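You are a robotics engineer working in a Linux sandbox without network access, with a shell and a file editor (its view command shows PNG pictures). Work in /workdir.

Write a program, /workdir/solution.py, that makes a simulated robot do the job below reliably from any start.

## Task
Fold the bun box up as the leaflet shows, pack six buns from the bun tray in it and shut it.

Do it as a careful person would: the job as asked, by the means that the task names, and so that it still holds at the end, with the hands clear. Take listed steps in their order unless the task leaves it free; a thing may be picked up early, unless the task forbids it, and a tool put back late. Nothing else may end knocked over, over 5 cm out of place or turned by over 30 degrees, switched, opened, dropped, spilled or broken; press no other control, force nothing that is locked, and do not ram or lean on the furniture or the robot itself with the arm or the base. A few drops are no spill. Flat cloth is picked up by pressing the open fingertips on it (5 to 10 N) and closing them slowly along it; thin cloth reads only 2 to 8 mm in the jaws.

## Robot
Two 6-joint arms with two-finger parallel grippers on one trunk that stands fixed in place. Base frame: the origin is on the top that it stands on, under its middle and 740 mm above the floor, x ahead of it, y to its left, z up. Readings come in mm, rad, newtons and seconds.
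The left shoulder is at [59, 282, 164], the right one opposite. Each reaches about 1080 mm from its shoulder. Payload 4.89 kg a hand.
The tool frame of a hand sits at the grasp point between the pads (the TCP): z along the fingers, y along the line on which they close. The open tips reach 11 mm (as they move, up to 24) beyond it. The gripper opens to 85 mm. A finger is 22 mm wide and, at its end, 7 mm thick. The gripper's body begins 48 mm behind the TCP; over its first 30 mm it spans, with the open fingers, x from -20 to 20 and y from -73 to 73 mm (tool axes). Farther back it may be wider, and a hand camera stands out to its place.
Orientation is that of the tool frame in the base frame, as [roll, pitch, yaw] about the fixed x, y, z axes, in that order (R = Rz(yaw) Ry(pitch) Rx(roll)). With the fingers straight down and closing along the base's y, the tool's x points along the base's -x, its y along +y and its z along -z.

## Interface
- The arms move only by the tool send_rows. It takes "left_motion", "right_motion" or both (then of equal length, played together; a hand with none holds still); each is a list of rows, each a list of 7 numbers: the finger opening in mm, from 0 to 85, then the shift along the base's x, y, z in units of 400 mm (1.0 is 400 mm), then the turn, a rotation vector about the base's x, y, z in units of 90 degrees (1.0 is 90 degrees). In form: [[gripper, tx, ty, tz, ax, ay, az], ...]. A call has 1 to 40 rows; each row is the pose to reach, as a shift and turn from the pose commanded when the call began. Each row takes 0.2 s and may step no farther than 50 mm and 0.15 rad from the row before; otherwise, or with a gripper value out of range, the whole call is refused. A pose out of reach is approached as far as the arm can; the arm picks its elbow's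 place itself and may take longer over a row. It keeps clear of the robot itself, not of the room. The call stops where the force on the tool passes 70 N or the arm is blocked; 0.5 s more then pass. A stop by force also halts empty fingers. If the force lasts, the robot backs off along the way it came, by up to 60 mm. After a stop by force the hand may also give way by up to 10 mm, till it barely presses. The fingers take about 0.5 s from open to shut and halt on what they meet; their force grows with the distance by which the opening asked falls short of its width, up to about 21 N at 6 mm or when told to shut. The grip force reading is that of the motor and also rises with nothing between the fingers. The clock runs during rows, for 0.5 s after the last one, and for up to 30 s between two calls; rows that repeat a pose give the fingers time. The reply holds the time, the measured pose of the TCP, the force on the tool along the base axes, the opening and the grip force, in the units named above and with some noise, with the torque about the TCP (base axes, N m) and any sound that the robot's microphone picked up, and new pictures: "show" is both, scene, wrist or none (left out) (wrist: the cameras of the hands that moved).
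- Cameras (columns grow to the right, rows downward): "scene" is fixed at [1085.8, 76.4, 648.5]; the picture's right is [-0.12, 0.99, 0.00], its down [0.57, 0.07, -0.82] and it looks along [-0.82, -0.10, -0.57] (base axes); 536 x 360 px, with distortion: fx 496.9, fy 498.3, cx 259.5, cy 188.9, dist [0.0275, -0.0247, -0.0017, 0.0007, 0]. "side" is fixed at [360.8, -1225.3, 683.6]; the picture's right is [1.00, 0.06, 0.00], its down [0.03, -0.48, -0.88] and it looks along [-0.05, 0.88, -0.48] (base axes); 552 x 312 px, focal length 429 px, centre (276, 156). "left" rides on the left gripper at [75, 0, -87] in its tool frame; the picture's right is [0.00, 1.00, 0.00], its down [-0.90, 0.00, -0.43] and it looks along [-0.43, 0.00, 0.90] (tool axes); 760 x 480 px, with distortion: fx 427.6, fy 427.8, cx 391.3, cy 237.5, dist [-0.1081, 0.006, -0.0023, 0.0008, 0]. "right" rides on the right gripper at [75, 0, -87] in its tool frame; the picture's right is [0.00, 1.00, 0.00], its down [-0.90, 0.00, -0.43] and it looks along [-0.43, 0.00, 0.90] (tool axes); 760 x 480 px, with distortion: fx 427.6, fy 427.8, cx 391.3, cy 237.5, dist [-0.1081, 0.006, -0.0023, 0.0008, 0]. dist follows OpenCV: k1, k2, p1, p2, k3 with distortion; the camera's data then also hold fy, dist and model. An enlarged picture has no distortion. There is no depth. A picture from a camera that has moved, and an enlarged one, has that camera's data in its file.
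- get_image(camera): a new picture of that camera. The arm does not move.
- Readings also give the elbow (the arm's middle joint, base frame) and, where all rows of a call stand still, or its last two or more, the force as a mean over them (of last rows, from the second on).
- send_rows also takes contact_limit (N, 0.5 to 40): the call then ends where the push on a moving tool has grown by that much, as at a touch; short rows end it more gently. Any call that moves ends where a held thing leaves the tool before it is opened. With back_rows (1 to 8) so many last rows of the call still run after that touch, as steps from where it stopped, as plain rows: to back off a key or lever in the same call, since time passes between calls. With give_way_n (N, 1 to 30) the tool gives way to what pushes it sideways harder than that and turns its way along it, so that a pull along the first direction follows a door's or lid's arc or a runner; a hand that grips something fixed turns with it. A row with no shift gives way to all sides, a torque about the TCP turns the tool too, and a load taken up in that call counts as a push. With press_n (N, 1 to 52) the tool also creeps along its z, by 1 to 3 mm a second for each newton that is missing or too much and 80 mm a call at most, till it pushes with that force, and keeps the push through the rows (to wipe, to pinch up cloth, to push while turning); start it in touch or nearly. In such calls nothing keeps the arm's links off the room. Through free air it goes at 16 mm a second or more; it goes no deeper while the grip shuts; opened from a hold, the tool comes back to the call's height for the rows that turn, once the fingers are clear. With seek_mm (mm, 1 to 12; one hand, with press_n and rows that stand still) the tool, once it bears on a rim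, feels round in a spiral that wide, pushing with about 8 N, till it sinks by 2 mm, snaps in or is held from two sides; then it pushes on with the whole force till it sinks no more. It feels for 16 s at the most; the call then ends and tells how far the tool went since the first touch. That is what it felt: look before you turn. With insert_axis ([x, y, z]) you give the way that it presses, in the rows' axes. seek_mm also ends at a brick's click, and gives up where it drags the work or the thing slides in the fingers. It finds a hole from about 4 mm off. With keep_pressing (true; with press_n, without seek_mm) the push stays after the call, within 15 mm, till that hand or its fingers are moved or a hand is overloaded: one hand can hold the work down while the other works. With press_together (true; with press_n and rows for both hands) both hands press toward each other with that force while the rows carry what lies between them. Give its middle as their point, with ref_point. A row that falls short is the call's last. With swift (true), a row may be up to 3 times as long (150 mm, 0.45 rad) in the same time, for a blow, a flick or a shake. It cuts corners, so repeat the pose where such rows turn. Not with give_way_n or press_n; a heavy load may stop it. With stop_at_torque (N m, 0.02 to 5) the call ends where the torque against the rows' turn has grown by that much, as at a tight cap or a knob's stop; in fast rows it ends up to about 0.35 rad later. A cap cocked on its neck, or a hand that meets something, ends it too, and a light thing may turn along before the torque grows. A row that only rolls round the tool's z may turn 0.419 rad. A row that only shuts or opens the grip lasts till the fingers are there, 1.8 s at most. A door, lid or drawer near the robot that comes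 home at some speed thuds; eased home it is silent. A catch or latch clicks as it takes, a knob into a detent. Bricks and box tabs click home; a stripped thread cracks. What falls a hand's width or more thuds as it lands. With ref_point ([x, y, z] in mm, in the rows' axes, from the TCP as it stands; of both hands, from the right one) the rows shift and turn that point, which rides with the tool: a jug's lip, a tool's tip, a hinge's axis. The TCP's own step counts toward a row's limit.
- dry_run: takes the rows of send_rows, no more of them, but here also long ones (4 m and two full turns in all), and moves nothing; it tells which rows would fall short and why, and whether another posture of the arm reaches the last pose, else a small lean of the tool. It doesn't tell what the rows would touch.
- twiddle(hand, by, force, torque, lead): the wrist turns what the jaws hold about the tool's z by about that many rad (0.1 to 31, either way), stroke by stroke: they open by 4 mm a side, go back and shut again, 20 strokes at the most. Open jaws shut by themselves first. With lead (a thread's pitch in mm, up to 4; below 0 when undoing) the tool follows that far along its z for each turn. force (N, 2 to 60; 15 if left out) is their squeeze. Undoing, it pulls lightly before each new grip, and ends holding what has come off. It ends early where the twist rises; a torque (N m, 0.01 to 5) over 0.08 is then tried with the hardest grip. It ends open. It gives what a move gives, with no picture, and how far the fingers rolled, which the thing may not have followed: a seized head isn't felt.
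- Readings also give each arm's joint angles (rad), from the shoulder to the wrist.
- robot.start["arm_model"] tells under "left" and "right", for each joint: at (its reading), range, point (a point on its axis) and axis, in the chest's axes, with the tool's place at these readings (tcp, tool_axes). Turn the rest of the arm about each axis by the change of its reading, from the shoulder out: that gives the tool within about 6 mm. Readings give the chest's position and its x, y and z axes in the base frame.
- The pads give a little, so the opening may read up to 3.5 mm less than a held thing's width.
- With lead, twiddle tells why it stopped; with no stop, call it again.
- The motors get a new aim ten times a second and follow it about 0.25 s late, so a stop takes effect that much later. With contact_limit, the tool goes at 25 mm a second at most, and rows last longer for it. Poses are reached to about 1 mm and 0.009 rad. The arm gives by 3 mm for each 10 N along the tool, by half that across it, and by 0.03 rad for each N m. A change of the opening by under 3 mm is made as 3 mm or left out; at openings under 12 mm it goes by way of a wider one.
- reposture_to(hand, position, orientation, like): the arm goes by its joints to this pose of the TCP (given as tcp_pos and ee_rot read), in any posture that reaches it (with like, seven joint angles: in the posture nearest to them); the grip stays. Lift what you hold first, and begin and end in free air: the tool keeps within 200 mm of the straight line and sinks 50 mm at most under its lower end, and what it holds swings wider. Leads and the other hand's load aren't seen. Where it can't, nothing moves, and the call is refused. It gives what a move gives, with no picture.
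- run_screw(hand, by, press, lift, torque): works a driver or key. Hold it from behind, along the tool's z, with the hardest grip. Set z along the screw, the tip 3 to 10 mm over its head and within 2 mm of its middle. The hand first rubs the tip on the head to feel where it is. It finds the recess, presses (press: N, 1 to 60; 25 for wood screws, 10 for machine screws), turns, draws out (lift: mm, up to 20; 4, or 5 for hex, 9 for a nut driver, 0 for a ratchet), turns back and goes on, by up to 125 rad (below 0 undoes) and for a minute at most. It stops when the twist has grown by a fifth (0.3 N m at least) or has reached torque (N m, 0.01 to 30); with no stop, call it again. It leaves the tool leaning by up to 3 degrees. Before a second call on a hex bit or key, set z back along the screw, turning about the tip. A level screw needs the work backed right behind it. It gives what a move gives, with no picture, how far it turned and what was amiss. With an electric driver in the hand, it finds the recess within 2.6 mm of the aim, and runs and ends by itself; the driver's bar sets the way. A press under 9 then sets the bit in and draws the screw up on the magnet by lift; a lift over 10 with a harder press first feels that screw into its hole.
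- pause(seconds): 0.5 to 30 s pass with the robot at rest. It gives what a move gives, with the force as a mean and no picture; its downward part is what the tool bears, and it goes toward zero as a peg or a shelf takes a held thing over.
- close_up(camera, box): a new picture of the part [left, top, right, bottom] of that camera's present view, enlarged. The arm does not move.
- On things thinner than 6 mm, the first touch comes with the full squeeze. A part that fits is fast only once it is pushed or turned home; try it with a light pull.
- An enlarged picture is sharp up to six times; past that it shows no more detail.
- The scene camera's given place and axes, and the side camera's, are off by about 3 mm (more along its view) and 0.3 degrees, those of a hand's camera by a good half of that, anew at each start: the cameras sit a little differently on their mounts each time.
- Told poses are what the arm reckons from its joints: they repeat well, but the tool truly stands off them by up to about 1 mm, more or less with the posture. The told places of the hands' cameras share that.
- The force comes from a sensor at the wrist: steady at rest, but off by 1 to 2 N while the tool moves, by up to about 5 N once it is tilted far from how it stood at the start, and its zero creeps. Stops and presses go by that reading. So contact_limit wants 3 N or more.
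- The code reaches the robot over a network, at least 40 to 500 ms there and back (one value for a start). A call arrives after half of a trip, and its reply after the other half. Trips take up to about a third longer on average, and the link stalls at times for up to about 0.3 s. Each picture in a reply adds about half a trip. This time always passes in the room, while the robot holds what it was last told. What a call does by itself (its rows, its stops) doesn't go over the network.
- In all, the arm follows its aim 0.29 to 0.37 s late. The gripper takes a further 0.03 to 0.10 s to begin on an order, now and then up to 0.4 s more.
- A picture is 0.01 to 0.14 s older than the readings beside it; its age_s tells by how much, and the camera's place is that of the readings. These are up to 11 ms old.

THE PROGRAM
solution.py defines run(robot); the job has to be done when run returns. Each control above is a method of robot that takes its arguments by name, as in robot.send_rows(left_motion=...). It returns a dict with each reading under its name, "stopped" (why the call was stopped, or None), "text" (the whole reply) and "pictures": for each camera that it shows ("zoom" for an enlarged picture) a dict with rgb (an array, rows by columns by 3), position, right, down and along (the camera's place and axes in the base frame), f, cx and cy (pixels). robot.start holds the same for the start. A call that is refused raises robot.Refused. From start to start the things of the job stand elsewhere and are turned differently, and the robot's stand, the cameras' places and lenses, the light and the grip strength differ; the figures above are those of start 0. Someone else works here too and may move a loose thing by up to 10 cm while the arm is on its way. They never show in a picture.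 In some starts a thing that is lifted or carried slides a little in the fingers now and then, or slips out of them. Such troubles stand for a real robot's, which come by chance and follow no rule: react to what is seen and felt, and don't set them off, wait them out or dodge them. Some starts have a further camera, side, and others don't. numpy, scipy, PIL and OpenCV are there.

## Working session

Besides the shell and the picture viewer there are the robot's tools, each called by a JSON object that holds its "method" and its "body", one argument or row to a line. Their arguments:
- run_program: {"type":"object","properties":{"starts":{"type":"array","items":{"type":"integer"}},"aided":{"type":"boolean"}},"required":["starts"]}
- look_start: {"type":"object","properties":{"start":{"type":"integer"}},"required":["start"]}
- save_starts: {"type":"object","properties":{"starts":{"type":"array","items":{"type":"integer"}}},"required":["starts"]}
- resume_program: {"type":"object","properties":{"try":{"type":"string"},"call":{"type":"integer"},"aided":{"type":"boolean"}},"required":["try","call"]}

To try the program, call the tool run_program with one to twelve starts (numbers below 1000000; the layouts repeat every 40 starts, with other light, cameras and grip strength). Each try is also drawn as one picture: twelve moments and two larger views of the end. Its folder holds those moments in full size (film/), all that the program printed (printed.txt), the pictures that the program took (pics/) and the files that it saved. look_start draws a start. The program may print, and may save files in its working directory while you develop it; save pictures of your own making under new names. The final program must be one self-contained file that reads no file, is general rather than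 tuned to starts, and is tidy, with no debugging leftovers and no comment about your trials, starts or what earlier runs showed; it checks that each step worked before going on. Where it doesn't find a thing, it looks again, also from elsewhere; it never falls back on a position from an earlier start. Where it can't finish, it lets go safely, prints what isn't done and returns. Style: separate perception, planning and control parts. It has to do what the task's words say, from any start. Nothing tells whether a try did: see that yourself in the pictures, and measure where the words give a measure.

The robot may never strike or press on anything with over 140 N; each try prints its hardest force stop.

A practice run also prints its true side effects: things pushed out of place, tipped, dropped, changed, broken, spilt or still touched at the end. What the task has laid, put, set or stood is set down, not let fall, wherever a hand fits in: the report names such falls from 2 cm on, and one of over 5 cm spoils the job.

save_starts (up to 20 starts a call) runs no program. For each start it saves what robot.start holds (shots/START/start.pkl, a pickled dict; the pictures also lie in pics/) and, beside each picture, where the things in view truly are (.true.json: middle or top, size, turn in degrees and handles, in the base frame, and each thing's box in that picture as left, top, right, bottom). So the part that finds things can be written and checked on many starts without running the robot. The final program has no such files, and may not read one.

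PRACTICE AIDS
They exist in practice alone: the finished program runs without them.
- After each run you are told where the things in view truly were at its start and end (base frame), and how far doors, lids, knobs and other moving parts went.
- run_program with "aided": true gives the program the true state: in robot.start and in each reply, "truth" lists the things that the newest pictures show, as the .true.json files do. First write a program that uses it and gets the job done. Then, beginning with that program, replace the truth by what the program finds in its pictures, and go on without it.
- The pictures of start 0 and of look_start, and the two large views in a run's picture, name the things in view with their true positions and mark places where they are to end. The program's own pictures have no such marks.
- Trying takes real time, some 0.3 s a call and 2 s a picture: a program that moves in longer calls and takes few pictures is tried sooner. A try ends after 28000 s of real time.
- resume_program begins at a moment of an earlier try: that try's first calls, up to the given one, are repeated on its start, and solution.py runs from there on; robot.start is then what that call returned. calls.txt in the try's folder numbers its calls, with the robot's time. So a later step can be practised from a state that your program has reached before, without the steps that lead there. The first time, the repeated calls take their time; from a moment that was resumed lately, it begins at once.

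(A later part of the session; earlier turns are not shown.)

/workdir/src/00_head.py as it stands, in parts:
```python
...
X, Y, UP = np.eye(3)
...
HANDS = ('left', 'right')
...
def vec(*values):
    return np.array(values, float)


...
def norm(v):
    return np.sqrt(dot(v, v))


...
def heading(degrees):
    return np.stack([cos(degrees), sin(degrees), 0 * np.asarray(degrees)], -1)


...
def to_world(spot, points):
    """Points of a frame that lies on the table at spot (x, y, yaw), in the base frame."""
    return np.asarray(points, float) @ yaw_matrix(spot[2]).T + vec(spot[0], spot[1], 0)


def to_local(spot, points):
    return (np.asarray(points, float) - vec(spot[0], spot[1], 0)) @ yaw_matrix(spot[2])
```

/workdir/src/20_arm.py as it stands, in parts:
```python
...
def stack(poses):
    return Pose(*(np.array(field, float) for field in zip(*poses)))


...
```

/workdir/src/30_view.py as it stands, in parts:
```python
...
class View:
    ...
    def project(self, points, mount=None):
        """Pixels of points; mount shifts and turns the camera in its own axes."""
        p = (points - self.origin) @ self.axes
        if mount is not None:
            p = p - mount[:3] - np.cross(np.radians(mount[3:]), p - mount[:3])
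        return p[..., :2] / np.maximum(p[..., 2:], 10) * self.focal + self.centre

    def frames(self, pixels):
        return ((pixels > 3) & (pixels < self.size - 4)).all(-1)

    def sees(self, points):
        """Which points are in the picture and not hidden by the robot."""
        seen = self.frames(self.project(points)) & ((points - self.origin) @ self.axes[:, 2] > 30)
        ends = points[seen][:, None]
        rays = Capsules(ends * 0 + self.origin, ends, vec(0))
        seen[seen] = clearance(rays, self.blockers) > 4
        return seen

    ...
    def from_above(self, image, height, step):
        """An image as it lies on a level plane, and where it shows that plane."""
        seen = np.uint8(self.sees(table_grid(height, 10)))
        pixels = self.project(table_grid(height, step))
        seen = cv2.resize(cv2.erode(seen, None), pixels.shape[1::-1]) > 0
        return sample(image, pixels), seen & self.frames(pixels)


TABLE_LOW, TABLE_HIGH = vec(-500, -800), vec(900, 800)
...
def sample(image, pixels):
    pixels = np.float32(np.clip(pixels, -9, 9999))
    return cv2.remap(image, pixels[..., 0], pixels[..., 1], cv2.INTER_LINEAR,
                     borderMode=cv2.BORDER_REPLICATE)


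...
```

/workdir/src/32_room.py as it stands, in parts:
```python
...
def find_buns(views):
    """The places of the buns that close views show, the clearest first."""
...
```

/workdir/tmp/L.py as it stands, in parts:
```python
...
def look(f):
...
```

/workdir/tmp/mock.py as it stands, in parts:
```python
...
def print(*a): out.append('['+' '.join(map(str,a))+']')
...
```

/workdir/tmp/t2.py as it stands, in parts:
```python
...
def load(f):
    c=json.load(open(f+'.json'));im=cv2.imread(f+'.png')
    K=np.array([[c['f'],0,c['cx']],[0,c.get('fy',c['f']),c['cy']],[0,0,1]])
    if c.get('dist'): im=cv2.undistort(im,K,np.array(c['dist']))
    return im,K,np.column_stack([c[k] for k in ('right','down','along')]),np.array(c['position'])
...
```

```bash
cd /workdir && cat tmp/t9.py tmp/L.py tmp/P.py tmp/all.sh dev/trace.py; ls runs/053_start2 | head -30; ls runs/053_start2 | wc -l
```

```text
exec(open('/workdir/tmp/L.py').read())
for run in sys.argv[1:]:
    fs=sorted(glob.glob(f'/workdir/runs/{run}/look*.pkl'));E=[];miss=0;false=[]
    for f in fs[4:]:
        V,D=look(f);buns=np.unique([t['centre'] for t in D['truth'] if t['name']=='bun'],axis=0)
        v=V[0]
        if v.name=='scene' or not len(buns) or 'back' not in D['folds'] or max(buns[:,2])>60: continue
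        F=find_buns([v])
        for b in buns:
            P=b+np.vstack([0*UP,26*heading(np.arange(0,360,30))])
            if v.sees(P).all():
                e=min([norm(x[:2]-b[:2]) for x in F],default=99)
                if e>12: miss+=1;print('  miss',f[-11:],b,e,shows_bun(v,b*(1,1,0)))
                else: E.append(e)
        false+=[(f[-7:-4],x[:2].tolist()) for x in F if norm(buns[:,:2]-x[:2]).min()>14]
    print(run,len(E),np.percentile(E,(50,90,100)),'miss',miss,'false',false)
    V=sum((look(f)[0] for f in fs[:4]),[]);print(search_tray(V))
exec(open('/workdir/tmp/P.py').read())
def look(f):
    D=pickle.load(open(f,'rb'));A={h:Arm(h,Pose(*D['poses'][h])).body for h in HANDS};V=[]
    for c,p in D['pics'].items():
        p={**p,'rgb':cv2.imdecode(p['rgb'],1)}
        B=join(MAST,*PEDESTAL.values(),*[some(A[h],np.r_[:WRIST,HAND+3:13]) if h==c else A[h] for h in HANDS])
        v=View(p,B,1.5 if c in HANDS else 4);v.name=c;K=np.diag([*v.focal,1]);K[:2,2]=v.centre
        v.rgb=cv2.undistort(p['rgb'],K,vec(*p['dist'])) if p.get('dist') is not None else p['rgb'];V.append(v)
    return V,D
import sys,pickle,glob,time,json
sys.path.insert(0,'/workdir/tmp')
def src(*fs):
    for f in fs: exec(compile(open(f).read(),f,'exec'),globals())
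src(*[f for f in sorted(glob.glob('/workdir/src/*.py')) if f[13]<'5'])
np.set_printoptions(precision=1,suppress=True,linewidth=200)
from lay import layout
def pose_of(r,h): return Pose(vec(*r[h+'_tcp_pos']),Rotation.from_euler('xyz',r[h+'_ee_rot']).as_matrix(),max(0,r[h+'_finger_gap']))
def views_of(r,cams=('left','right','scene'),arms=None):
    A={h:Arm(h,pose_of(arms or r,h)).body for h in HANDS};V=[]
    for c,p in r['pictures'].items():
        if c not in cams: continue
        B=join(MAST,*PEDESTAL.values(),*[some(A[h],np.r_[:WRIST,HAND+3:13]) if h==c else A[h] for h in HANDS])
        v=View(p,B,1.5 if c in HANDS else 4);v.rgb=p['rgb'];v.name=c
        K=np.diag([*v.focal,1]);K[:2,2]=v.centre
        if p.get('dist') is not None: v.rgb=cv2.undistort(p['rgb'],K,vec(*p['dist']))
        V.append(v)
    return V
def surveys():
    for d in sorted(glob.glob('/workdir/runs/*/survey.pkl')):
        n=int(d.split('start')[1].split('/')[0]);D=pickle.load(open(d,'rb'))
        yield n,D
def overlay(v,spot,folds):
    im=v.rgb[:,:,::-1].copy()
    l,i,at,n=silhouette(v,spot,folds,np.zeros(6))
    if len(at):
        o,f=edge_offsets(v,at,n,4)
        for p,k in zip(at,f): cv2.circle(im,tuple(np.int32(p*8)),8,(0,255,0) if k else (0,0,255),-1,shift=3)
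    return im
export OMP_NUM_THREADS=1 OPENBLAS_NUM_THREADS=1
cd /workdir; S=$1; shift; A=();B=(); i=0
for n in ${@:-$(seq 0 39)}; do if ((i++%2)); then B+=($n); else A+=($n); fi; done
python3 $S ${A[@]} > tmp/o0.txt 2>&1 & python3 $S ${B[@]} > tmp/o1.txt 2>&1; wait; cat tmp/o0.txt tmp/o1.txt | sort -s -n -k1,1


# ======== development tracing
import time, builtins, pickle, traceback
_t0 = time.time(); _DRY = 1
_log = open('log.txt', 'w')
_N = {'calls': 0, 'clock': 0, 'job': None, 'truth': {}, 'looks': 0, 'pics': []}
def print(*a): builtins.print(f"[{_N['calls']}|{_N['clock']:.0f}|{time.time()-_t0:.0f}]", *a, file=_log, flush=True)
np.set_printoptions(precision=1, suppress=True, linewidth=250)
class _Robot:
    def __init__(s, robot): s.r = robot; s.start = robot.start; s.Refused = robot.Refused
    def __getattr__(s, name):
        def call(**k):
            _N['calls'] += name != 'dry_run' or _DRY
            r = getattr(s.r, name)(**k); _N['clock'] = r.get('clock', _N['clock'])
            for t in r.get('truth', []): _N['truth'][t['name'] if t['name'] != 'bun' else ('bun', len(_N['truth']))] = t
            if name == 'dry_run' and 'short' in r['text']: print('DRY', r['text'][:250])
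            if name == 'get_image': _N['pics'].append((k['camera'], r['pictures'][k['camera']]))
            if name == 'send_rows':
                h = 'left' if 'left_motion' in k else 'right'
                extra = [l for l in r['text'].split('\n') if l and not l.startswith(('left_', 'right_', 'chest', 'clock', 'left joints', 'right joints', 'stopped', 'stops so'))]
                who = [f.name for f in traceback.extract_stack()[:-1] if f.name not in ('call', 'move', 'fly', '<lambda>', 'run', '<module>', 'w')][-2:]
                p = vec(*r[h+'_tcp_pos']); j = _N['job']
                loc = to_local(j.spot, p) if j and j.spot is not None else p
                print('  ', '/'.join(who), h[0], len(k[h+'_motion']), loc, 'F', r[h+'_force'], 'O', r[other(h)+'_force'], 'g', r[h+'_finger_gap'], r[h+'_finger_force'], (r['stopped'] or '').replace('the force on the tool changed by as much as was asked', 'TOUCH').split(';')[0], ' | '.join(extra)[:250])
            return r
        return call
def _wrap(owner, name, before=None, after=None):
    f = getattr(owner, name) if not isinstance(owner, dict) else owner[name]
    def w(*a, **k):
        if before: before(*a, **k)
        t = time.time(); r = f(*a, **k)
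        if after: after(r, time.time()-t, *a, **k)
        return r
    owner.__setitem__(name, w) if isinstance(owner, dict) else setattr(owner, name, w)
def _short(n): return n[8:].replace('left', 'l').replace('right', 'r').replace(' lid ', ' ').replace('front ear', 'fe').replace('back ear', 'be')
def _views0(arms, *a): _N['truth'] = {}; _N['pics'] = []
def _views1(r, t, arms, *a):
    j = _N['job']; _N['looks'] += 1
    pics = {c: {**p, 'rgb': cv2.imencode('.png', p['rgb'])[1]} for c, p in _N['pics']}
    pickle.dump(dict(pics=pics, poses={h: tuple(arms.measured(h)) for h in HANDS}, truth=list(_N['truth'].values()), spot=j.spot, folds=j.folds, filled=j.filled, call=_N['calls']), open(f"look{_N['looks']:03d}.pkl", 'wb'))
_wrap(Arms, 'views', _views0, _views1)
def _fit(f, t, views, spot, folds, *a):
    b = _N['truth'].get('bun box'); e = ''
    if b: d = f.spot - (*b['centre'][:2], b['yaw']); d[2] = wrap(d[2]); e = f"ERR {d} tilt {b['tilt']}"
    print(f"look{_N['looks']} fit", f.spot, f'share {f.share:.2f} sd {f.error:.1f}', e, f'{t:.1f}s', {_short(n): t['now'] for n, t in _N['truth'].items() if 'now' in t and n.startswith('bun box') and abs(t['now']) > .5})
_wrap(globals(), 'fit_box', None, _fit)
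_wrap(globals(), 'shows_rather', None, lambda r, t, *a: print(f'rather {r:.2f}'))
def _plan(r, t, *a):
    c, m = r; lean = lambda w: round(float(np.degrees(np.arccos(min(1, -w.poses.R[1][2, 2])))))
    print('PLAN', c.step.name, c.hand, f'cost {c.cost:.0f} lean {lean(c.work)}', c.hold and (c.hold.poses.p[1], lean(c.hold)), [(x.hand, type(x.grip).__name__, x.grip.lean, x.path[-1]) for x in m], f'{t:.0f}s')
_wrap(globals(), 'plan_step', None, _plan)
def _state(j, *a):
    r = j.room; L = lambda v: np.round(v, 1).tolist()
    print('STATE', repr(dict(call=_N['calls'], spot=L(j.spot), folds={k: float(v) for k, v in j.folds.items()}, done=j.done, filled=sorted(j.filled), room=[L(r.edge), L(r.leaflet), L(r.tray), L(r.buns), L(r.home)], rest={h: [np.round(v, 4).tolist() for v in p] for h, p in j.rest.items()})))
for _n in ('next_step', 'slide_leaflet', 'tidy_up'): _wrap(Job, _n, _state)
_wrap(globals(), 'search_leaflet', None, lambda r, t, *a: print('LEAFLET', r[0], f'{r[1]:.1f} {t:.1f}s'))
_wrap(globals(), 'search_table_edge', None, lambda r, t, *a: print('EDGE', r[0], f'{r[1]:.1f} {t:.1f}s'))
_wrap(globals(), 'search_tray', None, lambda r, t, *a: print('TRAY', r[0], np.round(r[1] * 100), _N['truth'].get('bun tray', {}).get('centre'), _N['truth'].get('bun tray', {}).get('yaw')))
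_wrap(globals(), 'plan_leaflet_grip', None, lambda r, t, room, things, goal: print('LGRIP', r[0], r[1].down.p, r[1].down.R[:, 2] * 100, r[1].cost, room.leaflet, goal))
def _buns(r, t, *a):
    T = [vec(*v['centre']) for k, v in _N['truth'].items() if k[0] == 'bun']
    print('BUNS', len(r), 'of', len(T), [(np.round(b[:2]).tolist(), T and round(float(min(norm(b[:2] - x[:2]) for x in T)), 1)) for b in r])
_wrap(globals(), 'find_buns', None, _buns)
def _init(r, t, j, robot):
    _N['job'] = j
    S = globals().get('RESUME')
    if S:
        _N['calls'] = S['call']; j.spot = vec(*S['spot']); j.folds, j.done, j.filled = S['folds'], S['done'], set(S['filled'])
        edge, leaflet, tray, buns, home = S['room']
        j.room = Room(vec(*edge), vec(*leaflet), vec(*tray), [vec(*v) for v in buns], None if home == leaflet else vec(*home))
        j.rest = {h: Pose(np.array(p), np.array(R), g) for h, (p, R, g) in S['rest'].items()}
_wrap(Job, '__init__', None, _init)
_run = run
def run(robot):
    try: _run(_Robot(robot))
    except Exception: print(traceback.format_exc())
    print('END')
calls.txt
film
film.png
log.txt
look001.pkl
look002.pkl
look003.pkl
look004.pkl
look005.pkl
look006.pkl
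look007.pkl
look008.pkl
look009.pkl
look010.pkl
look011.pkl
look012.pkl
look013.pkl
look014.pkl
look015.pkl
look016.pkl
look017.pkl
look018.pkl
look019.pkl
look020.pkl
look021.pkl
look022.pkl
look023.pkl
look024.pkl
look025.pkl
look026.pkl
90
```

```bash
cd /workdir && cat tmp/mock.py; cat sum; cat mkd
```

```text
import sys,glob,pickle,time,traceback
for f in sorted(glob.glob('/workdir/src/*.py')): exec(compile(open(f).read(),f,'exec'),globals())
np.set_printoptions(precision=0,suppress=True,linewidth=200)
W=pickle.load(open('/workdir/tmp/worlds.pkl','rb'))
class Mock:
    class Refused(Exception): pass
    def __init__(s,n):
        s.r=dict(pickle.load(open(f'/workdir/shots/{n}/start.pkl','rb')));s.start=dict(s.r);s.rows=0;s.calls=0;s.worst=[];s.job=None
    def pose(s,h): return Pose(vec(*s.r[h+'_tcp_pos']),Rotation.from_euler('xyz',s.r[h+'_ee_rot']).as_matrix(),max(0,s.r[h+'_finger_gap']))
    def send_rows(s,**k):
        h='left' if 'left_motion' in k else 'right';M=np.array(k[h+'_motion']);p=s.pose(h);s.rows+=len(M);s.calls+=1
        assert len(M)<=40
        P=Pose(p.p+M[:,1:4]*400,Rotation.from_rotvec(M[:,4:]*np.pi/2).as_matrix()@p.R,M[:,0])
        a=Arm(h,P);o=arm_clearance(a.body,Arm(other(h),s.pose(other(h))).body).min()
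        m=s.job.room.arm_margin(a,capsules(((0,0,-99),(0,0,-99),1))).min()
        if min(o,m)<-3: s.worst.append(f"{'/'.join([f.name for f in traceback.extract_stack()[:-1] if f.name not in ('call','move','fly')][-2:])}:{h[0]}:{o:.0f},{m:.0f}")
        s.r={**s.r,h+'_tcp_pos':P.p[-1],h+'_ee_rot':Rotation.from_matrix(P.R[-1]).as_euler('xyz'),h+'_finger_gap':M[-1,0],'text':'heard: click','stopped':None}
        return s.r
    def pause(s,seconds): s.rows+=seconds*5;return s.r
def survey(j):
    j.spot=vec(*w['box']);j.room=Room(w['edge'],w['leaflet'],w['tray'],list(to_world(w['tray'],TRAY_PLACES)));j.arms.robot.job=j
Job.survey=survey
Job.find_box=lambda j,*a,**k:([],None)
Job.find_leaflet=lambda j:j.go_to_rest()
shows_bun=lambda *a:1
Job.fit=lambda j,*a:Fit(j.spot,j.folds,1,1)
shows_rather=lambda *a:1
find_buns=lambda *a:list(job.room.buns)+[to_world(job.spot,Pack.PLACES[i]*(1,1,0)) for i in job.filled]
Arms.views=lambda *a:[None]
Arms.holds=lambda *a:True
Worker.bear_on_edge=lambda w,way:w.lower(way.start)
Worker.snap_in=lambda w,way:setattr(w.arms,'heard','click')
Mock.dry_run=lambda s,**k:{'text':''}
Arms.force=lambda *a:np.zeros(3)
Arms.press=lambda *a,**k:None
_g=Arms.grip
Arms.grip=lambda a,h,g:max(_g(a,h,g),3)
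_sl=Job.slide_leaflet
def sl(j,goal): out.append(f'L{norm(goal[:2]-j.room.leaflet[:2]):.0f}');_sl(j,goal)
Job.slide_leaflet=sl
MOST_TRIES=2
def short(n): return ''.join(w[0] for w in n.split())+(n[-3] if 'wing' in n else n[1] if ' ' not in n else '')
_p=plan_step
def plan_step(*a):
    c,ms=_p(*a)
    for m in ms: out.append(f">{m.hand[0]}{'t' if m.grip.lean else ''}({m.path[-1][0]:.0f},{m.path[-1][1]:.0f},{wrap(m.path[-1][2]):.0f})")
    out.append(f"{short(c.step.name)}{c.hand[0].upper()}");return c,ms
import builtins
def print(*a): out.append('['+' '.join(map(str,a))+']')
if __name__=='__main__':
  for n in map(int,sys.argv[1:]):
    w=W[n];R=Mock(n);out=[];t=time.time();job=Job(R)
    try: job.work();job.tidy_up()
    except Trouble as e: out.append('FAIL '+str(e))
    except Exception: out.append(traceback.format_exc())
    builtins.print(n,' '.join(out),f'| {R.calls} calls {R.rows/5+R.calls*.8:.0f}s sim, {time.time()-t:.0f}s cpu',R.worst,flush=True)
#!/usr/bin/env python3
"""./sum RUN : digest of each start's log"""
import sys,glob,re,itertools
for d in sorted(glob.glob(f'/workdir/runs/{sys.argv[1]}_*')):
    L=open(d+'/log.txt').read().split('\n');out=[]
    for l in L:
        m=re.match(r'\[(\d+)\|(\d+)\|(\d+)\] (.*)',l);c,t=(m[1],m[4]) if m else ('',l)
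        if t.startswith('PLAN'):
            n=re.match(r'PLAN (.*) (left|right) cost',t);k=len(re.findall(r"\('(?:left|right)'",t))
            out.append((c,'>'*k+''.join(w[0] for w in n[1].split())+(n[1][-3] if 'wing' in n[1] else n[1][1] if ' ' not in n[1] else '')+'-'+n[2][0]))
        elif re.match('Trying|Not done|DRY|.*Error|  File',t): out.append((c,'\n  !'+t.replace('Trying again: ','').replace('the ','')[:110]+f' @{c}\n '))
    s=' '.join(f'{n}' if '!' in n else f'{n}@{c}' for c,n in out)
    if len(sys.argv)<3 and s.count('!')>4: s='!'.join(s.split('!')[:5])+f'... {s.count("!")} troubles'
    print('==',d.split('/')[-1],L[-2][:25],s)
#!/bin/bash
# dev build; optional: ./mkd TRY CALL  -> resume state from that try's log
cd /workdir; cat src/*.py dev/trace.py > solution.py
if [ -n "$1" ]; then echo "RESUME = $(grep -h "STATE {'call': $2," runs/$1/log.txt | head -1 | sed 's/.*STATE //')" >> solution.py; tail -1 solution.py | cut -c1-150; fi
python3 -m py_compile solution.py
```

```bash
cd /workdir && cat > tmp/t10.py <<'E'
exec(open('/workdir/tmp/L.py').read())
tiles=[]
for run in sys.argv[1:]:
    fs=sorted(glob.glob(f'/workdir/runs/{run}/look*.pkl'));k=0
    for f in fs[4:]:
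        D=pickle.load(open(f,'rb'))
        if 'back' not in D['folds']: continue
        names=list(D['pics'])
        buns=np.unique([t['centre'] for t in D['truth'] if t['name']=='bun'],axis=0)
        print(f[-11:],names,len(buns),D['filled'] if 'filled' in D else '',{h:np.round(D['poses'][h][0]) for h in HANDS})
E
python3 tmp/t10.py 053_start2 | cut -c1-170 | head -50
```

```text
look031.pkl ['left'] 6 set() {'left': array([377., 167., 125.]), 'right': array([ 543., -290.,  330.])}
look032.pkl ['left', 'right', 'scene'] 6 set() {'left': array([ 351., -101.,  105.]), 'right': array([ 543., -290.,  330.])}
look033.pkl ['left'] 6 {0} {'left': array([300., 209., 124.]), 'right': array([ 543., -290.,  330.])}
look034.pkl ['left', 'right', 'scene'] 6 {0} {'left': array([395.,   7., 105.]), 'right': array([ 543., -290.,  330.])}
look035.pkl ['left'] 6 {0, 1} {'left': array([420., 245., 125.]), 'right': array([ 543., -290.,  330.])}
look036.pkl ['left', 'right', 'scene'] 6 {0, 1} {'left': array([373., -46., 105.]), 'right': array([ 543., -290.,  330.])}
look037.pkl ['left'] 6 {0, 1, 2} {'left': array([342., 290., 125.]), 'right': array([ 543., -290.,  330.])}
look038.pkl ['left', 'right', 'scene'] 6 {0, 1, 2} {'left': array([ 401., -121.,  106.]), 'right': array([ 543., -290.,  330.])}
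look039.pkl ['left'] 6 {0, 1, 2, 3} {'left': array([221., 252., 124.]), 'right': array([ 543., -290.,  330.])}
look040.pkl ['left', 'right', 'scene'] 6 {0, 1, 2, 3} {'left': array([221., 252., 129.]), 'right': array([ 543., -290.,  330.])}
look041.pkl ['right', 'left', 'scene'] 6 {0, 1, 2, 3} {'left': array([221., 252., 130.]), 'right': array([ 402., -104.,  240.])}
look042.pkl ['left', 'right', 'scene'] 6 {3} {'left': array([300., 211., 241.]), 'right': array([ 402., -104.,  240.])}
look043.pkl ['right', 'left', 'scene'] 6 {3} {'left': array([439., 420., 330.]), 'right': array([344., 211., 240.])}
look044.pkl ['left'] 6 {3} {'left': array([ 305., -145.,  125.]), 'right': array([ 543., -291.,  330.])}
look045.pkl ['left', 'right', 'scene'] 6 {3} {'left': array([ 306., -145.,  155.]), 'right': array([ 543., -291.,  330.])}
look046.pkl ['left', 'right', 'scene'] 6 {3} {'left': array([447., -60., 240.]), 'right': array([ 543., -290.,  330.])}
look047.pkl ['left', 'right', 'scene'] 6 set() {'left': array([360., 272., 240.]), 'right': array([ 543., -290.,  330.])}
look048.pkl ['right', 'left', 'scene'] 6 set() {'left': array([560., 420., 331.]), 'right': array([345., 212., 240.])}
look049.pkl ['right', 'left', 'scene'] 6 set() {'left': array([560., 420., 330.]), 'right': array([385.,  55., 241.])}
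look050.pkl ['left', 'right', 'scene'] 6 set() {'left': array([441.,  31., 125.]), 'right': array([ 329., -151.,  330.])}
look051.pkl ['left', 'right', 'scene'] 6 set() {'left': array([432.,  59., 125.]), 'right': array([ 329., -151.,  330.])}
look052.pkl ['left'] 6 set() {'left': array([ 389., -178.,  125.]), 'right': array([ 440., -420.,  330.])}
look053.pkl ['left', 'right', 'scene'] 6 set() {'left': array([ 389., -177.,  155.]), 'right': array([ 440., -420.,  330.])}
look054.pkl ['left', 'right', 'scene'] 6 set() {'left': array([402.,   9., 240.]), 'right': array([ 440., -420.,  330.])}
look055.pkl ['left', 'right', 'scene'] 6 set() {'left': array([300., 289., 240.]), 'right': array([ 440., -420.,  330.])}
look056.pkl ['right', 'left', 'scene'] 6 set() {'left': array([439., 420., 330.]), 'right': array([344., 212., 240.])}
look057.pkl ['right', 'left', 'scene'] 6 set() {'left': array([440., 420., 330.]), 'right': array([385.,  68., 240.])}
look058.pkl ['left'] 6 set() {'left': array([ 308., -126.,  125.]), 'right': array([ 543., -291.,  220.])}
look059.pkl ['left', 'right', 'scene'] 6 set() {'left': array([ 309., -127.,  154.]), 'right': array([ 543., -291.,  250.])}
look060.pkl ['left', 'right', 'scene'] 6 set() {'left': array([446., -36., 240.]), 'right': array([ 543., -290.,  250.])}
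look061.pkl ['left', 'right', 'scene'] 6 set() {'left': array([361., 272., 240.]), 'right': array([ 543., -290.,  250.])}
look062.pkl ['right', 'left', 'scene'] 6 set() {'left': array([560., 420., 330.]), 'right': array([345., 211., 240.])}
look063.pkl ['right', 'left', 'scene'] 6 set() {'left': array([560., 420., 330.]), 'right': array([385.,  68., 240.])}
look064.pkl ['left', 'right', 'scene'] 6 set() {'left': array([401., 129., 240.]), 'right': array([250., -91., 220.])}
look065.pkl ['left', 'right', 'scene'] 6 set() {'left': array([431.,  58., 125.]), 'right': array([250., -91., 220.])}
look066.pkl ['left', 'right', 'scene'] 6 set() {'left': array([447.,  63., 125.]), 'right': array([250., -91., 220.])}
look067.pkl ['left'] 6 set() {'left': array([ 396., -153.,  125.]), 'right': array([158., -53., 221.])}
look068.pkl ['left', 'right', 'scene'] 6 set() {'left': array([ 396., -153.,  155.]), 'right': array([158., -53., 251.])}
look069.pkl ['left', 'right', 'scene'] 6 set() {'left': array([428.,   2., 240.]), 'right': array([158., -53., 251.])}
look070.pkl ['left', 'right', 'scene'] 6 set() {'left': array([283., 272., 240.]), 'right': array([158., -53., 251.])}
look071.pkl ['right', 'left', 'scene'] 6 set() {'left': array([440., 421., 330.]), 'right': array([345., 211., 240.])}
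look072.pkl ['right', 'left', 'scene'] 6 set() {'left': array([439., 420., 330.]), 'right': array([409.,  68., 240.])}
look073.pkl ['left', 'right', 'scene'] 6 set() {'left': array([364., 145., 240.]), 'right': array([413., -67., 220.])}
look074.pkl ['left', 'right', 'scene'] 6 set() {'left': array([ 454., -135.,  126.]), 'right': array([ 544., -290.,  220.])}
look075.pkl ['left', 'right', 'scene'] 6 set() {'left': array([ 345., -160.,  126.]), 'right': array([ 544., -290.,  220.])}
look076.pkl ['left'] 6 set() {'left': array([411.,  38., 125.]), 'right': array([ 544., -290.,  220.])}
look077.pkl ['left', 'right', 'scene'] 6 set() {'left': array([411.,  38., 155.]), 'right': array([ 543., -290.,  250.])}
look078.pkl ['left', 'right', 'scene'] 6 set() {'left': array([328., -21., 240.]), 'right': array([ 544., -290.,  250.])}
look079.pkl ['left', 'right', 'scene'] 6 set() {'left': array([283., 272., 240.]), 'right': array([ 544., -290.,  250.])}
look080.pkl ['right', 'left', 'scene'] 6 set() {'left': array([440., 420., 330.]), 'right': array([344., 211., 240.])}
```

```bash
cd /workdir && cat > tmp/t10.py <<'E'
exec(open('/workdir/tmp/L.py').read())
tiles=[]
for arg in sys.argv[1:]:
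    run,n=arg.split(':');V,D=look(f'/workdir/runs/{run}/look{int(n):03d}.pkl');v=V[0]
    buns=np.unique([t['centre'] for t in D['truth'] if t['name']=='bun'],axis=0)
    seen=buns[v.sees(buns)];c=seen.mean(0)
    g=np.stack(np.meshgrid(np.arange(-150,150,1.),np.arange(-150,150,1.),indexing='ij'),-1)
    P=np.dstack([g+c[:2],19+0*g[...,0]]);px=v.project(P)
    a=sample(v.rgb[:,:,::-1].copy(),px);b=sample(v.brown,px)
    b=cv2.applyColorMap(np.uint8(np.clip(b/3,0,1)*255),cv2.COLORMAP_JET)
    for im in (a,b):
        for x in buns: cv2.circle(im,tuple(np.int32((x[:2]-c[:2]+150)[::-1])),26,(255,255,255),1)
        for x in find_buns([v]): cv2.circle(im,tuple(np.int32((x[:2]-c[:2]+150)[::-1])),3,(0,0,0),-1)
    tiles.append(np.vstack([a,b]))
cv2.imwrite('/workdir/tmp/t10.png',np.hstack(tiles))
E
python3 tmp/t10.py 053_start2:31 053_start2:35 053_start2:41 053_start2:44 053_start2:47
```

```text
(no output)
```

View /workdir/tmp/t10.png

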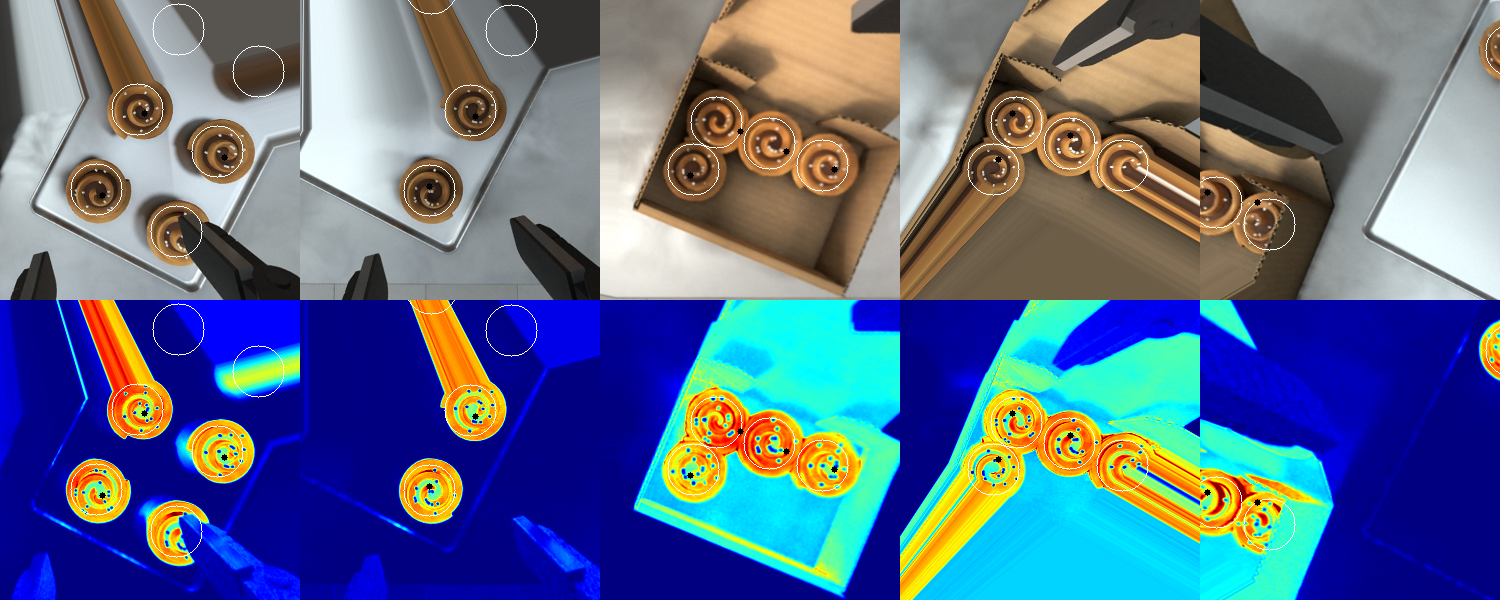

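```bash
cd /workdir && cat > tmp/t11.py <<'E'
exec(open('/workdir/tmp/L.py').read())
import os
C='/workdir/tmp/bunviews.pkl'
if not os.path.exists(C):
    S=[]
    for run in ['053_start2','053_start10']+[os.path.basename(d) for d in glob.glob('/workdir/runs/049*')+glob.glob('/workdir/runs/05[0-2]*')]:
        for f in sorted(glob.glob(f'/workdir/runs/{run}/look*.pkl')):
            D=pickle.load(open(f,'rb'))
            if 'back' not in D['folds']: continue
            buns=np.unique([t['centre'] for t in D['truth'] if t['name']=='bun'],axis=0)
            if len(buns)<6: continue
            S.append(f)
    pickle.dump(S,open(C,'wb'))
S=pickle.load(open(C,'rb'));print(len(S))
prof={'tray':[],'box':[]}
for f in S[::3]:
    V,D=look(f);buns=np.unique([t['centre'] for t in D['truth'] if t['name']=='bun'],axis=0);v=V[0]
    for b in buns:
        if b[2]>25: continue
        P=b*(1,1,0)+19*UP+np.arange(0,48,3)[:,None,None]*heading(np.arange(0,360,15))
        if not v.sees(P).all(): continue
        px=v.project(P);l=sample(v.light,px).mean(1)
        prof['box' if abs(to_local(D['spot'],b)[:2]).max()<100 else 'tray'].append([sample(v.brown,px).mean(1),l-l[8],sample(v.light,px).std(1)])
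np.set_printoptions(precision=2)
print(np.arange(0,48,3))
for k,p in prof.items():
    p=np.array(p);print(k,len(p))
    for j in range(3): print(np.percentile(p[:,j],(5,50,95),axis=0))
E
python3 tmp/t11.py
```

```text
143
[ 0  3  6  9 12 15 18 21 24 27 30 33 36 39 42 45]
tray 28
[[ 0.52  1.08  1.28  1.5   1.63  1.68  1.72  1.89  1.93  1.81  1.22  0.49  0.01 -0.   -0.    0.02]
 [ 1.79  1.64  1.58  1.77  1.78  1.9   1.95  2.04  2.1   2.07  1.61  0.76  0.13  0.07  0.06  0.06]
 [ 2.46  2.39  1.99  2.01  2.11  2.15  2.11  2.2   2.27  2.29  1.99  1.04  0.66  0.29  0.2   0.26]]
[[-0.59 -0.52 -0.46 -0.4  -0.31 -0.41 -0.52 -0.21  0.   -0.08 -0.09  0.03  0.14  0.23  0.26  0.25]
 [-0.23 -0.24 -0.22 -0.2  -0.2  -0.17 -0.19 -0.09  0.    0.08  0.14  0.24  0.51  0.61  0.6   0.59]
 [ 0.46  0.12  0.04 -0.08 -0.03  0.01  0.07  0.07  0.    0.15  0.28  0.58  0.83  0.92  0.95  0.89]]
[[0.   0.04 0.22 0.22 0.22 0.21 0.21 0.16 0.11 0.09 0.11 0.15 0.13 0.07 0.07 0.08]
 [0.   0.19 0.33 0.27 0.31 0.3  0.29 0.23 0.15 0.12 0.25 0.32 0.22 0.19 0.21 0.25]
 [0.   0.42 0.45 0.38 0.38 0.37 0.48 0.35 0.21 0.27 0.39 0.54 0.43 0.38 0.35 0.38]]
box 41
[[1.07 1.19 1.29 1.29 1.29 1.3  1.3  1.3  1.3  1.29 1.32 1.31 1.19 1.21 1.16 1.15]
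 [1.61 1.68 1.65 1.69 1.79 1.9  1.92 1.99 2.01 1.99 1.97 1.78 1.57 1.55 1.55 1.47]
 [2.57 2.16 2.08 2.18 2.18 2.13 2.24 2.31 2.34 2.3  2.26 2.12 1.86 1.8  1.86 1.86]]
[[-0.52 -0.55 -0.32 -0.35 -0.33 -0.44 -0.36 -0.18  0.   -0.06 -0.23 -0.48 -0.59 -0.63 -0.65 -0.63]
 [-0.2  -0.15 -0.16 -0.14 -0.14 -0.08 -0.08 -0.07  0.    0.03 -0.04 -0.28 -0.3  -0.31 -0.27 -0.24]
 [ 0.3   0.16  0.14  0.19  0.14  0.14  0.19  0.08  0.    0.18  0.22  0.01 -0.01 -0.02 -0.02 -0.  ]]
[[0.   0.02 0.03 0.05 0.08 0.07 0.08 0.08 0.07 0.07 0.09 0.11 0.1  0.16 0.23 0.14]
 [0.   0.24 0.3  0.28 0.28 0.28 0.31 0.24 0.19 0.2  0.27 0.44 0.39 0.42 0.42 0.42]
 [0.   0.42 0.4  0.39 0.41 0.39 0.53 0.44 0.43 0.41 0.53 0.61 0.61 0.61 0.56 0.56]]
```

```bash
cd /workdir && cat > tmp/t12.py <<'E'
exec(open('/workdir/tmp/L.py').read())
S=pickle.load(open('/workdir/tmp/bunviews.pkl','rb'))
data=[]
for f in S[::2]:
    V,D=look(f);buns=np.unique([t['centre'] for t in D['truth'] if t['name']=='bun'],axis=0);v=V[0]
    if buns[:,2].max()>60: continue
    brown,seen=v.from_above(v.brown,19,2);light=v.from_above(v.light,19,2)[0]
    i,j=np.nonzero(seen);sl=np.s_[i.min():i.max(),j.min():j.max()];o=TABLE_LOW+2*vec(i.min(),j.min())
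    full=[b for b in buns if v.sees(b+np.vstack([0*UP,26*heading(np.arange(0,360,30))])).all()]
    data.append((f[14:-4],brown[sl],light[sl],seen[sl],o,buns,full,D['spot']))
pickle.dump(data,open('/workdir/tmp/bundata.pkl','wb'));print(len(data))
E
python3 tmp/t12.py
cat > tmp/t13.py <<'E'
exec(open('/workdir/tmp/L.py').read())
data=pickle.load(open('/workdir/tmp/bundata.pkl','rb'))
span=np.arange(-44,45,2);rad=np.hypot(*np.meshgrid(span,span))
def K(a,b): k=(rad>=a)&(rad<b);return np.float32(k/k.sum())
def run(least,inner,outer,apart,speck,thr,verbose=False):
    E={'t':[],'b':[]};miss={'t':0,'b':0};false=[];sc=[]
    for f,brown,light,seen,o,buns,full,spot in data:
        closed=cv2.morphologyEx(brown,cv2.MORPH_CLOSE,np.ones((5,5)))
        m=np.float32(np.clip(4*(closed-least),-1,1)*seen)
        sp=np.float32(np.clip(closed-brown-0.2,0,.5)*seen*(closed>1.3))
        ex=speck*np.clip(cv2.filter2D(sp,-1,K(0,20)-K(22,30))/0.08,-1,1)
        F=[]
        while True:
            s=cv2.filter2D(m,-1,(1-apart)*K(inner,outer)-apart*K(35,42),borderType=0)+ex
            if s.max()<thr or len(F)>8: break
            i,j=np.unravel_index(s.argmax(),s.shape);F.append((o+2*vec(i+.5,j+.5),s.max()));cv2.circle(m,(int(j),int(i)),12,-1,-1)
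        for b in full:
            k='b' if abs(to_local(spot,b)[:2]).max()<100 else 't'
            e,s=min([(norm(x-b[:2]),s) for x,s in F],default=(99,0))
            if e>10: miss[k]+=1;verbose and print('miss',f,b,e)
            else: E[k].append(e);sc.append(s)
        false+=[(f[-17:],round(float(s),2)) for x,s in F if norm(buns[:,:2]-x).min()>12]
    print((least,inner,outer,apart,speck,thr),{k:(len(e),np.percentile(e,(50,90,100))) for k,e in E.items()},miss,'false',len(false),false[:4] if verbose else '',np.round(np.percentile(sc,(0,10,50)),2).tolist())
for least in (1.45,1.6):
  for inner in (0,18):
    for apart in (.2,.35):
      for speck in (0,.25): run(least,inner,31,apart,speck,.55+speck*.6)
E
python3 tmp/t13.py
```

```text
66
(1.45, 0, 31, 0.2, 0, 0.55) {'t': (55, array([3.2, 5.8, 6.3])), 'b': (76, array([3.6, 7.1, 9.4]))} {'t': 0, 'b': 66} false 46  [0.56, 0.72, 0.83]
(1.45, 0, 31, 0.2, 0.25, 0.7000000000000001) {'t': (55, array([3.2, 6.3, 8.2])), 'b': (87, array([ 4.2,  8.1, 10. ]))} {'t': 0, 'b': 55} false 32  [0.79, 0.93, 1.05]
(1.45, 0, 31, 0.35, 0, 0.55) {'t': (55, array([3.2, 4.8, 9.2])), 'b': (61, array([ 3. ,  7.2, 10. ]))} {'t': 0, 'b': 81} false 32  [0.55, 0.59, 0.75]
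(1.45, 0, 31, 0.35, 0.25, 0.7000000000000001) {'t': (55, array([3.2, 6.2, 9.2])), 'b': (74, array([ 4.1,  7.2, 10. ]))} {'t': 0, 'b': 68} false 30  [0.71, 0.79, 0.95]
(1.45, 18, 31, 0.2, 0, 0.55) {'t': (55, array([3.2, 6.2, 6.3])), 'b': (71, array([3.6, 7.1, 9.5]))} {'t': 0, 'b': 71} false 36  [0.55, 0.71, 0.83]
(1.45, 18, 31, 0.2, 0.25, 0.7000000000000001) {'t': (55, array([3.2, 6.3, 8.2])), 'b': (90, array([ 4.1,  8.1, 10. ]))} {'t': 0, 'b': 52} false 20  [0.7, 0.9, 1.05]
(1.45, 18, 31, 0.35, 0, 0.55) {'t': (55, array([3.2, 5.1, 9.2])), 'b': (58, array([ 3. ,  7.1, 10. ]))} {'t': 0, 'b': 84} false 20  [0.55, 0.59, 0.76]
(1.45, 18, 31, 0.35, 0.25, 0.7000000000000001) {'t': (55, array([3.2, 6.3, 9.2])), 'b': (67, array([ 4.1,  7.1, 10. ]))} {'t': 0, 'b': 75} false 19  [0.7, 0.73, 0.89]
(1.6, 0, 31, 0.2, 0, 0.55) {'t': (55, array([3.2, 5. , 6.3])), 'b': (73, array([3.6, 7.2, 9.5]))} {'t': 0, 'b': 69} false 40  [0.61, 0.7, 0.84]
(1.6, 0, 31, 0.2, 0.25, 0.7000000000000001) {'t': (55, array([3.2, 6.3, 8.2])), 'b': (88, array([3.6, 7.1, 9.2]))} {'t': 0, 'b': 54} false 30  [0.77, 0.92, 1.07]
(1.6, 0, 31, 0.35, 0, 0.55) {'t': (55, array([3.2, 4.8, 9.2])), 'b': (68, array([ 3.6,  6.7, 10. ]))} {'t': 0, 'b': 74} false 23  [0.55, 0.6, 0.76]
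(1.6, 0, 31, 0.35, 0.25, 0.7000000000000001) {'t': (55, array([3.2, 5.6, 9.2])), 'b': (84, array([ 4. ,  7.2, 10. ]))} {'t': 0, 'b': 58} false 30  [0.71, 0.76, 0.98]
(1.6, 18, 31, 0.2, 0, 0.55) {'t': (55, array([3.2, 5.9, 6.3])), 'b': (69, array([3.6, 6.5, 8.9]))} {'t': 0, 'b': 73} false 37  [0.55, 0.68, 0.84]
(1.6, 18, 31, 0.2, 0.25, 0.7000000000000001) {'t': (55, array([3.2, 6.3, 8.2])), 'b': (87, array([3.6, 7.2, 9.2]))} {'t': 0, 'b': 55} false 19  [0.7, 0.88, 1.08]
(1.6, 18, 31, 0.35, 0, 0.55) {'t': (55, array([3.2, 5. , 9.2])), 'b': (64, array([3.6, 6.6, 8.5]))} {'t': 0, 'b': 78} false 16  [0.55, 0.6, 0.77]
(1.6, 18, 31, 0.35, 0.25, 0.7000000000000001) {'t': (55, array([3.2, 6. , 9.2])), 'b': (78, array([ 3.6,  6.8, 10. ]))} {'t': 0, 'b': 64} false 16  [0.7, 0.73, 0.87]
```

```bash
cd /workdir && cat > tmp/t14.py <<'E'
exec(open('/workdir/tmp/t13.py').read().split('for least in')[0])
tiles=[]
for f,brown,light,seen,o,buns,full,spot in data[::2]:
    inb=[b for b in full if abs(to_local(spot,b)[:2]).max()<100]
    if len(inb)<2: continue
    v=look('/workdir/runs/'+f+'.pkl')[0][0]
    g=np.stack(np.meshgrid(np.arange(-130,130,1.),np.arange(-100,100,1.),indexing='xy'),-1)
    P=to_world(spot,np.dstack([g,19+0*g[...,0]]));px=v.project(P)
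    a=sample(v.rgb[:,:,::-1].copy(),px)*v.frames(px)[...,None];b=cv2.applyColorMap(np.uint8(np.clip(sample(v.brown,px)/3,0,1)*255),cv2.COLORMAP_JET)*v.frames(px)[...,None]
    for x in buns:
        c=tuple(np.int32(to_local(spot,x)[:2]+(130,100)));cv2.circle(a,c,2,(0,255,0),-1)
    cv2.putText(a,f[4:].replace('start','').replace('/look',':')+f' {v.origin[2]:.0f}',(3,12),0,.45,(255,255,0))
    tiles.append(np.vstack([a,b]))
tiles=tiles[:18];tiles+=[0*tiles[0]]*(-len(tiles)%6)
cv2.imwrite('/workdir/tmp/t10.png',np.vstack([np.hstack(tiles[i:i+6]) for i in range(0,len(tiles),6)]))
E
python3 tmp/t14.py
```

```text
(no output)
```

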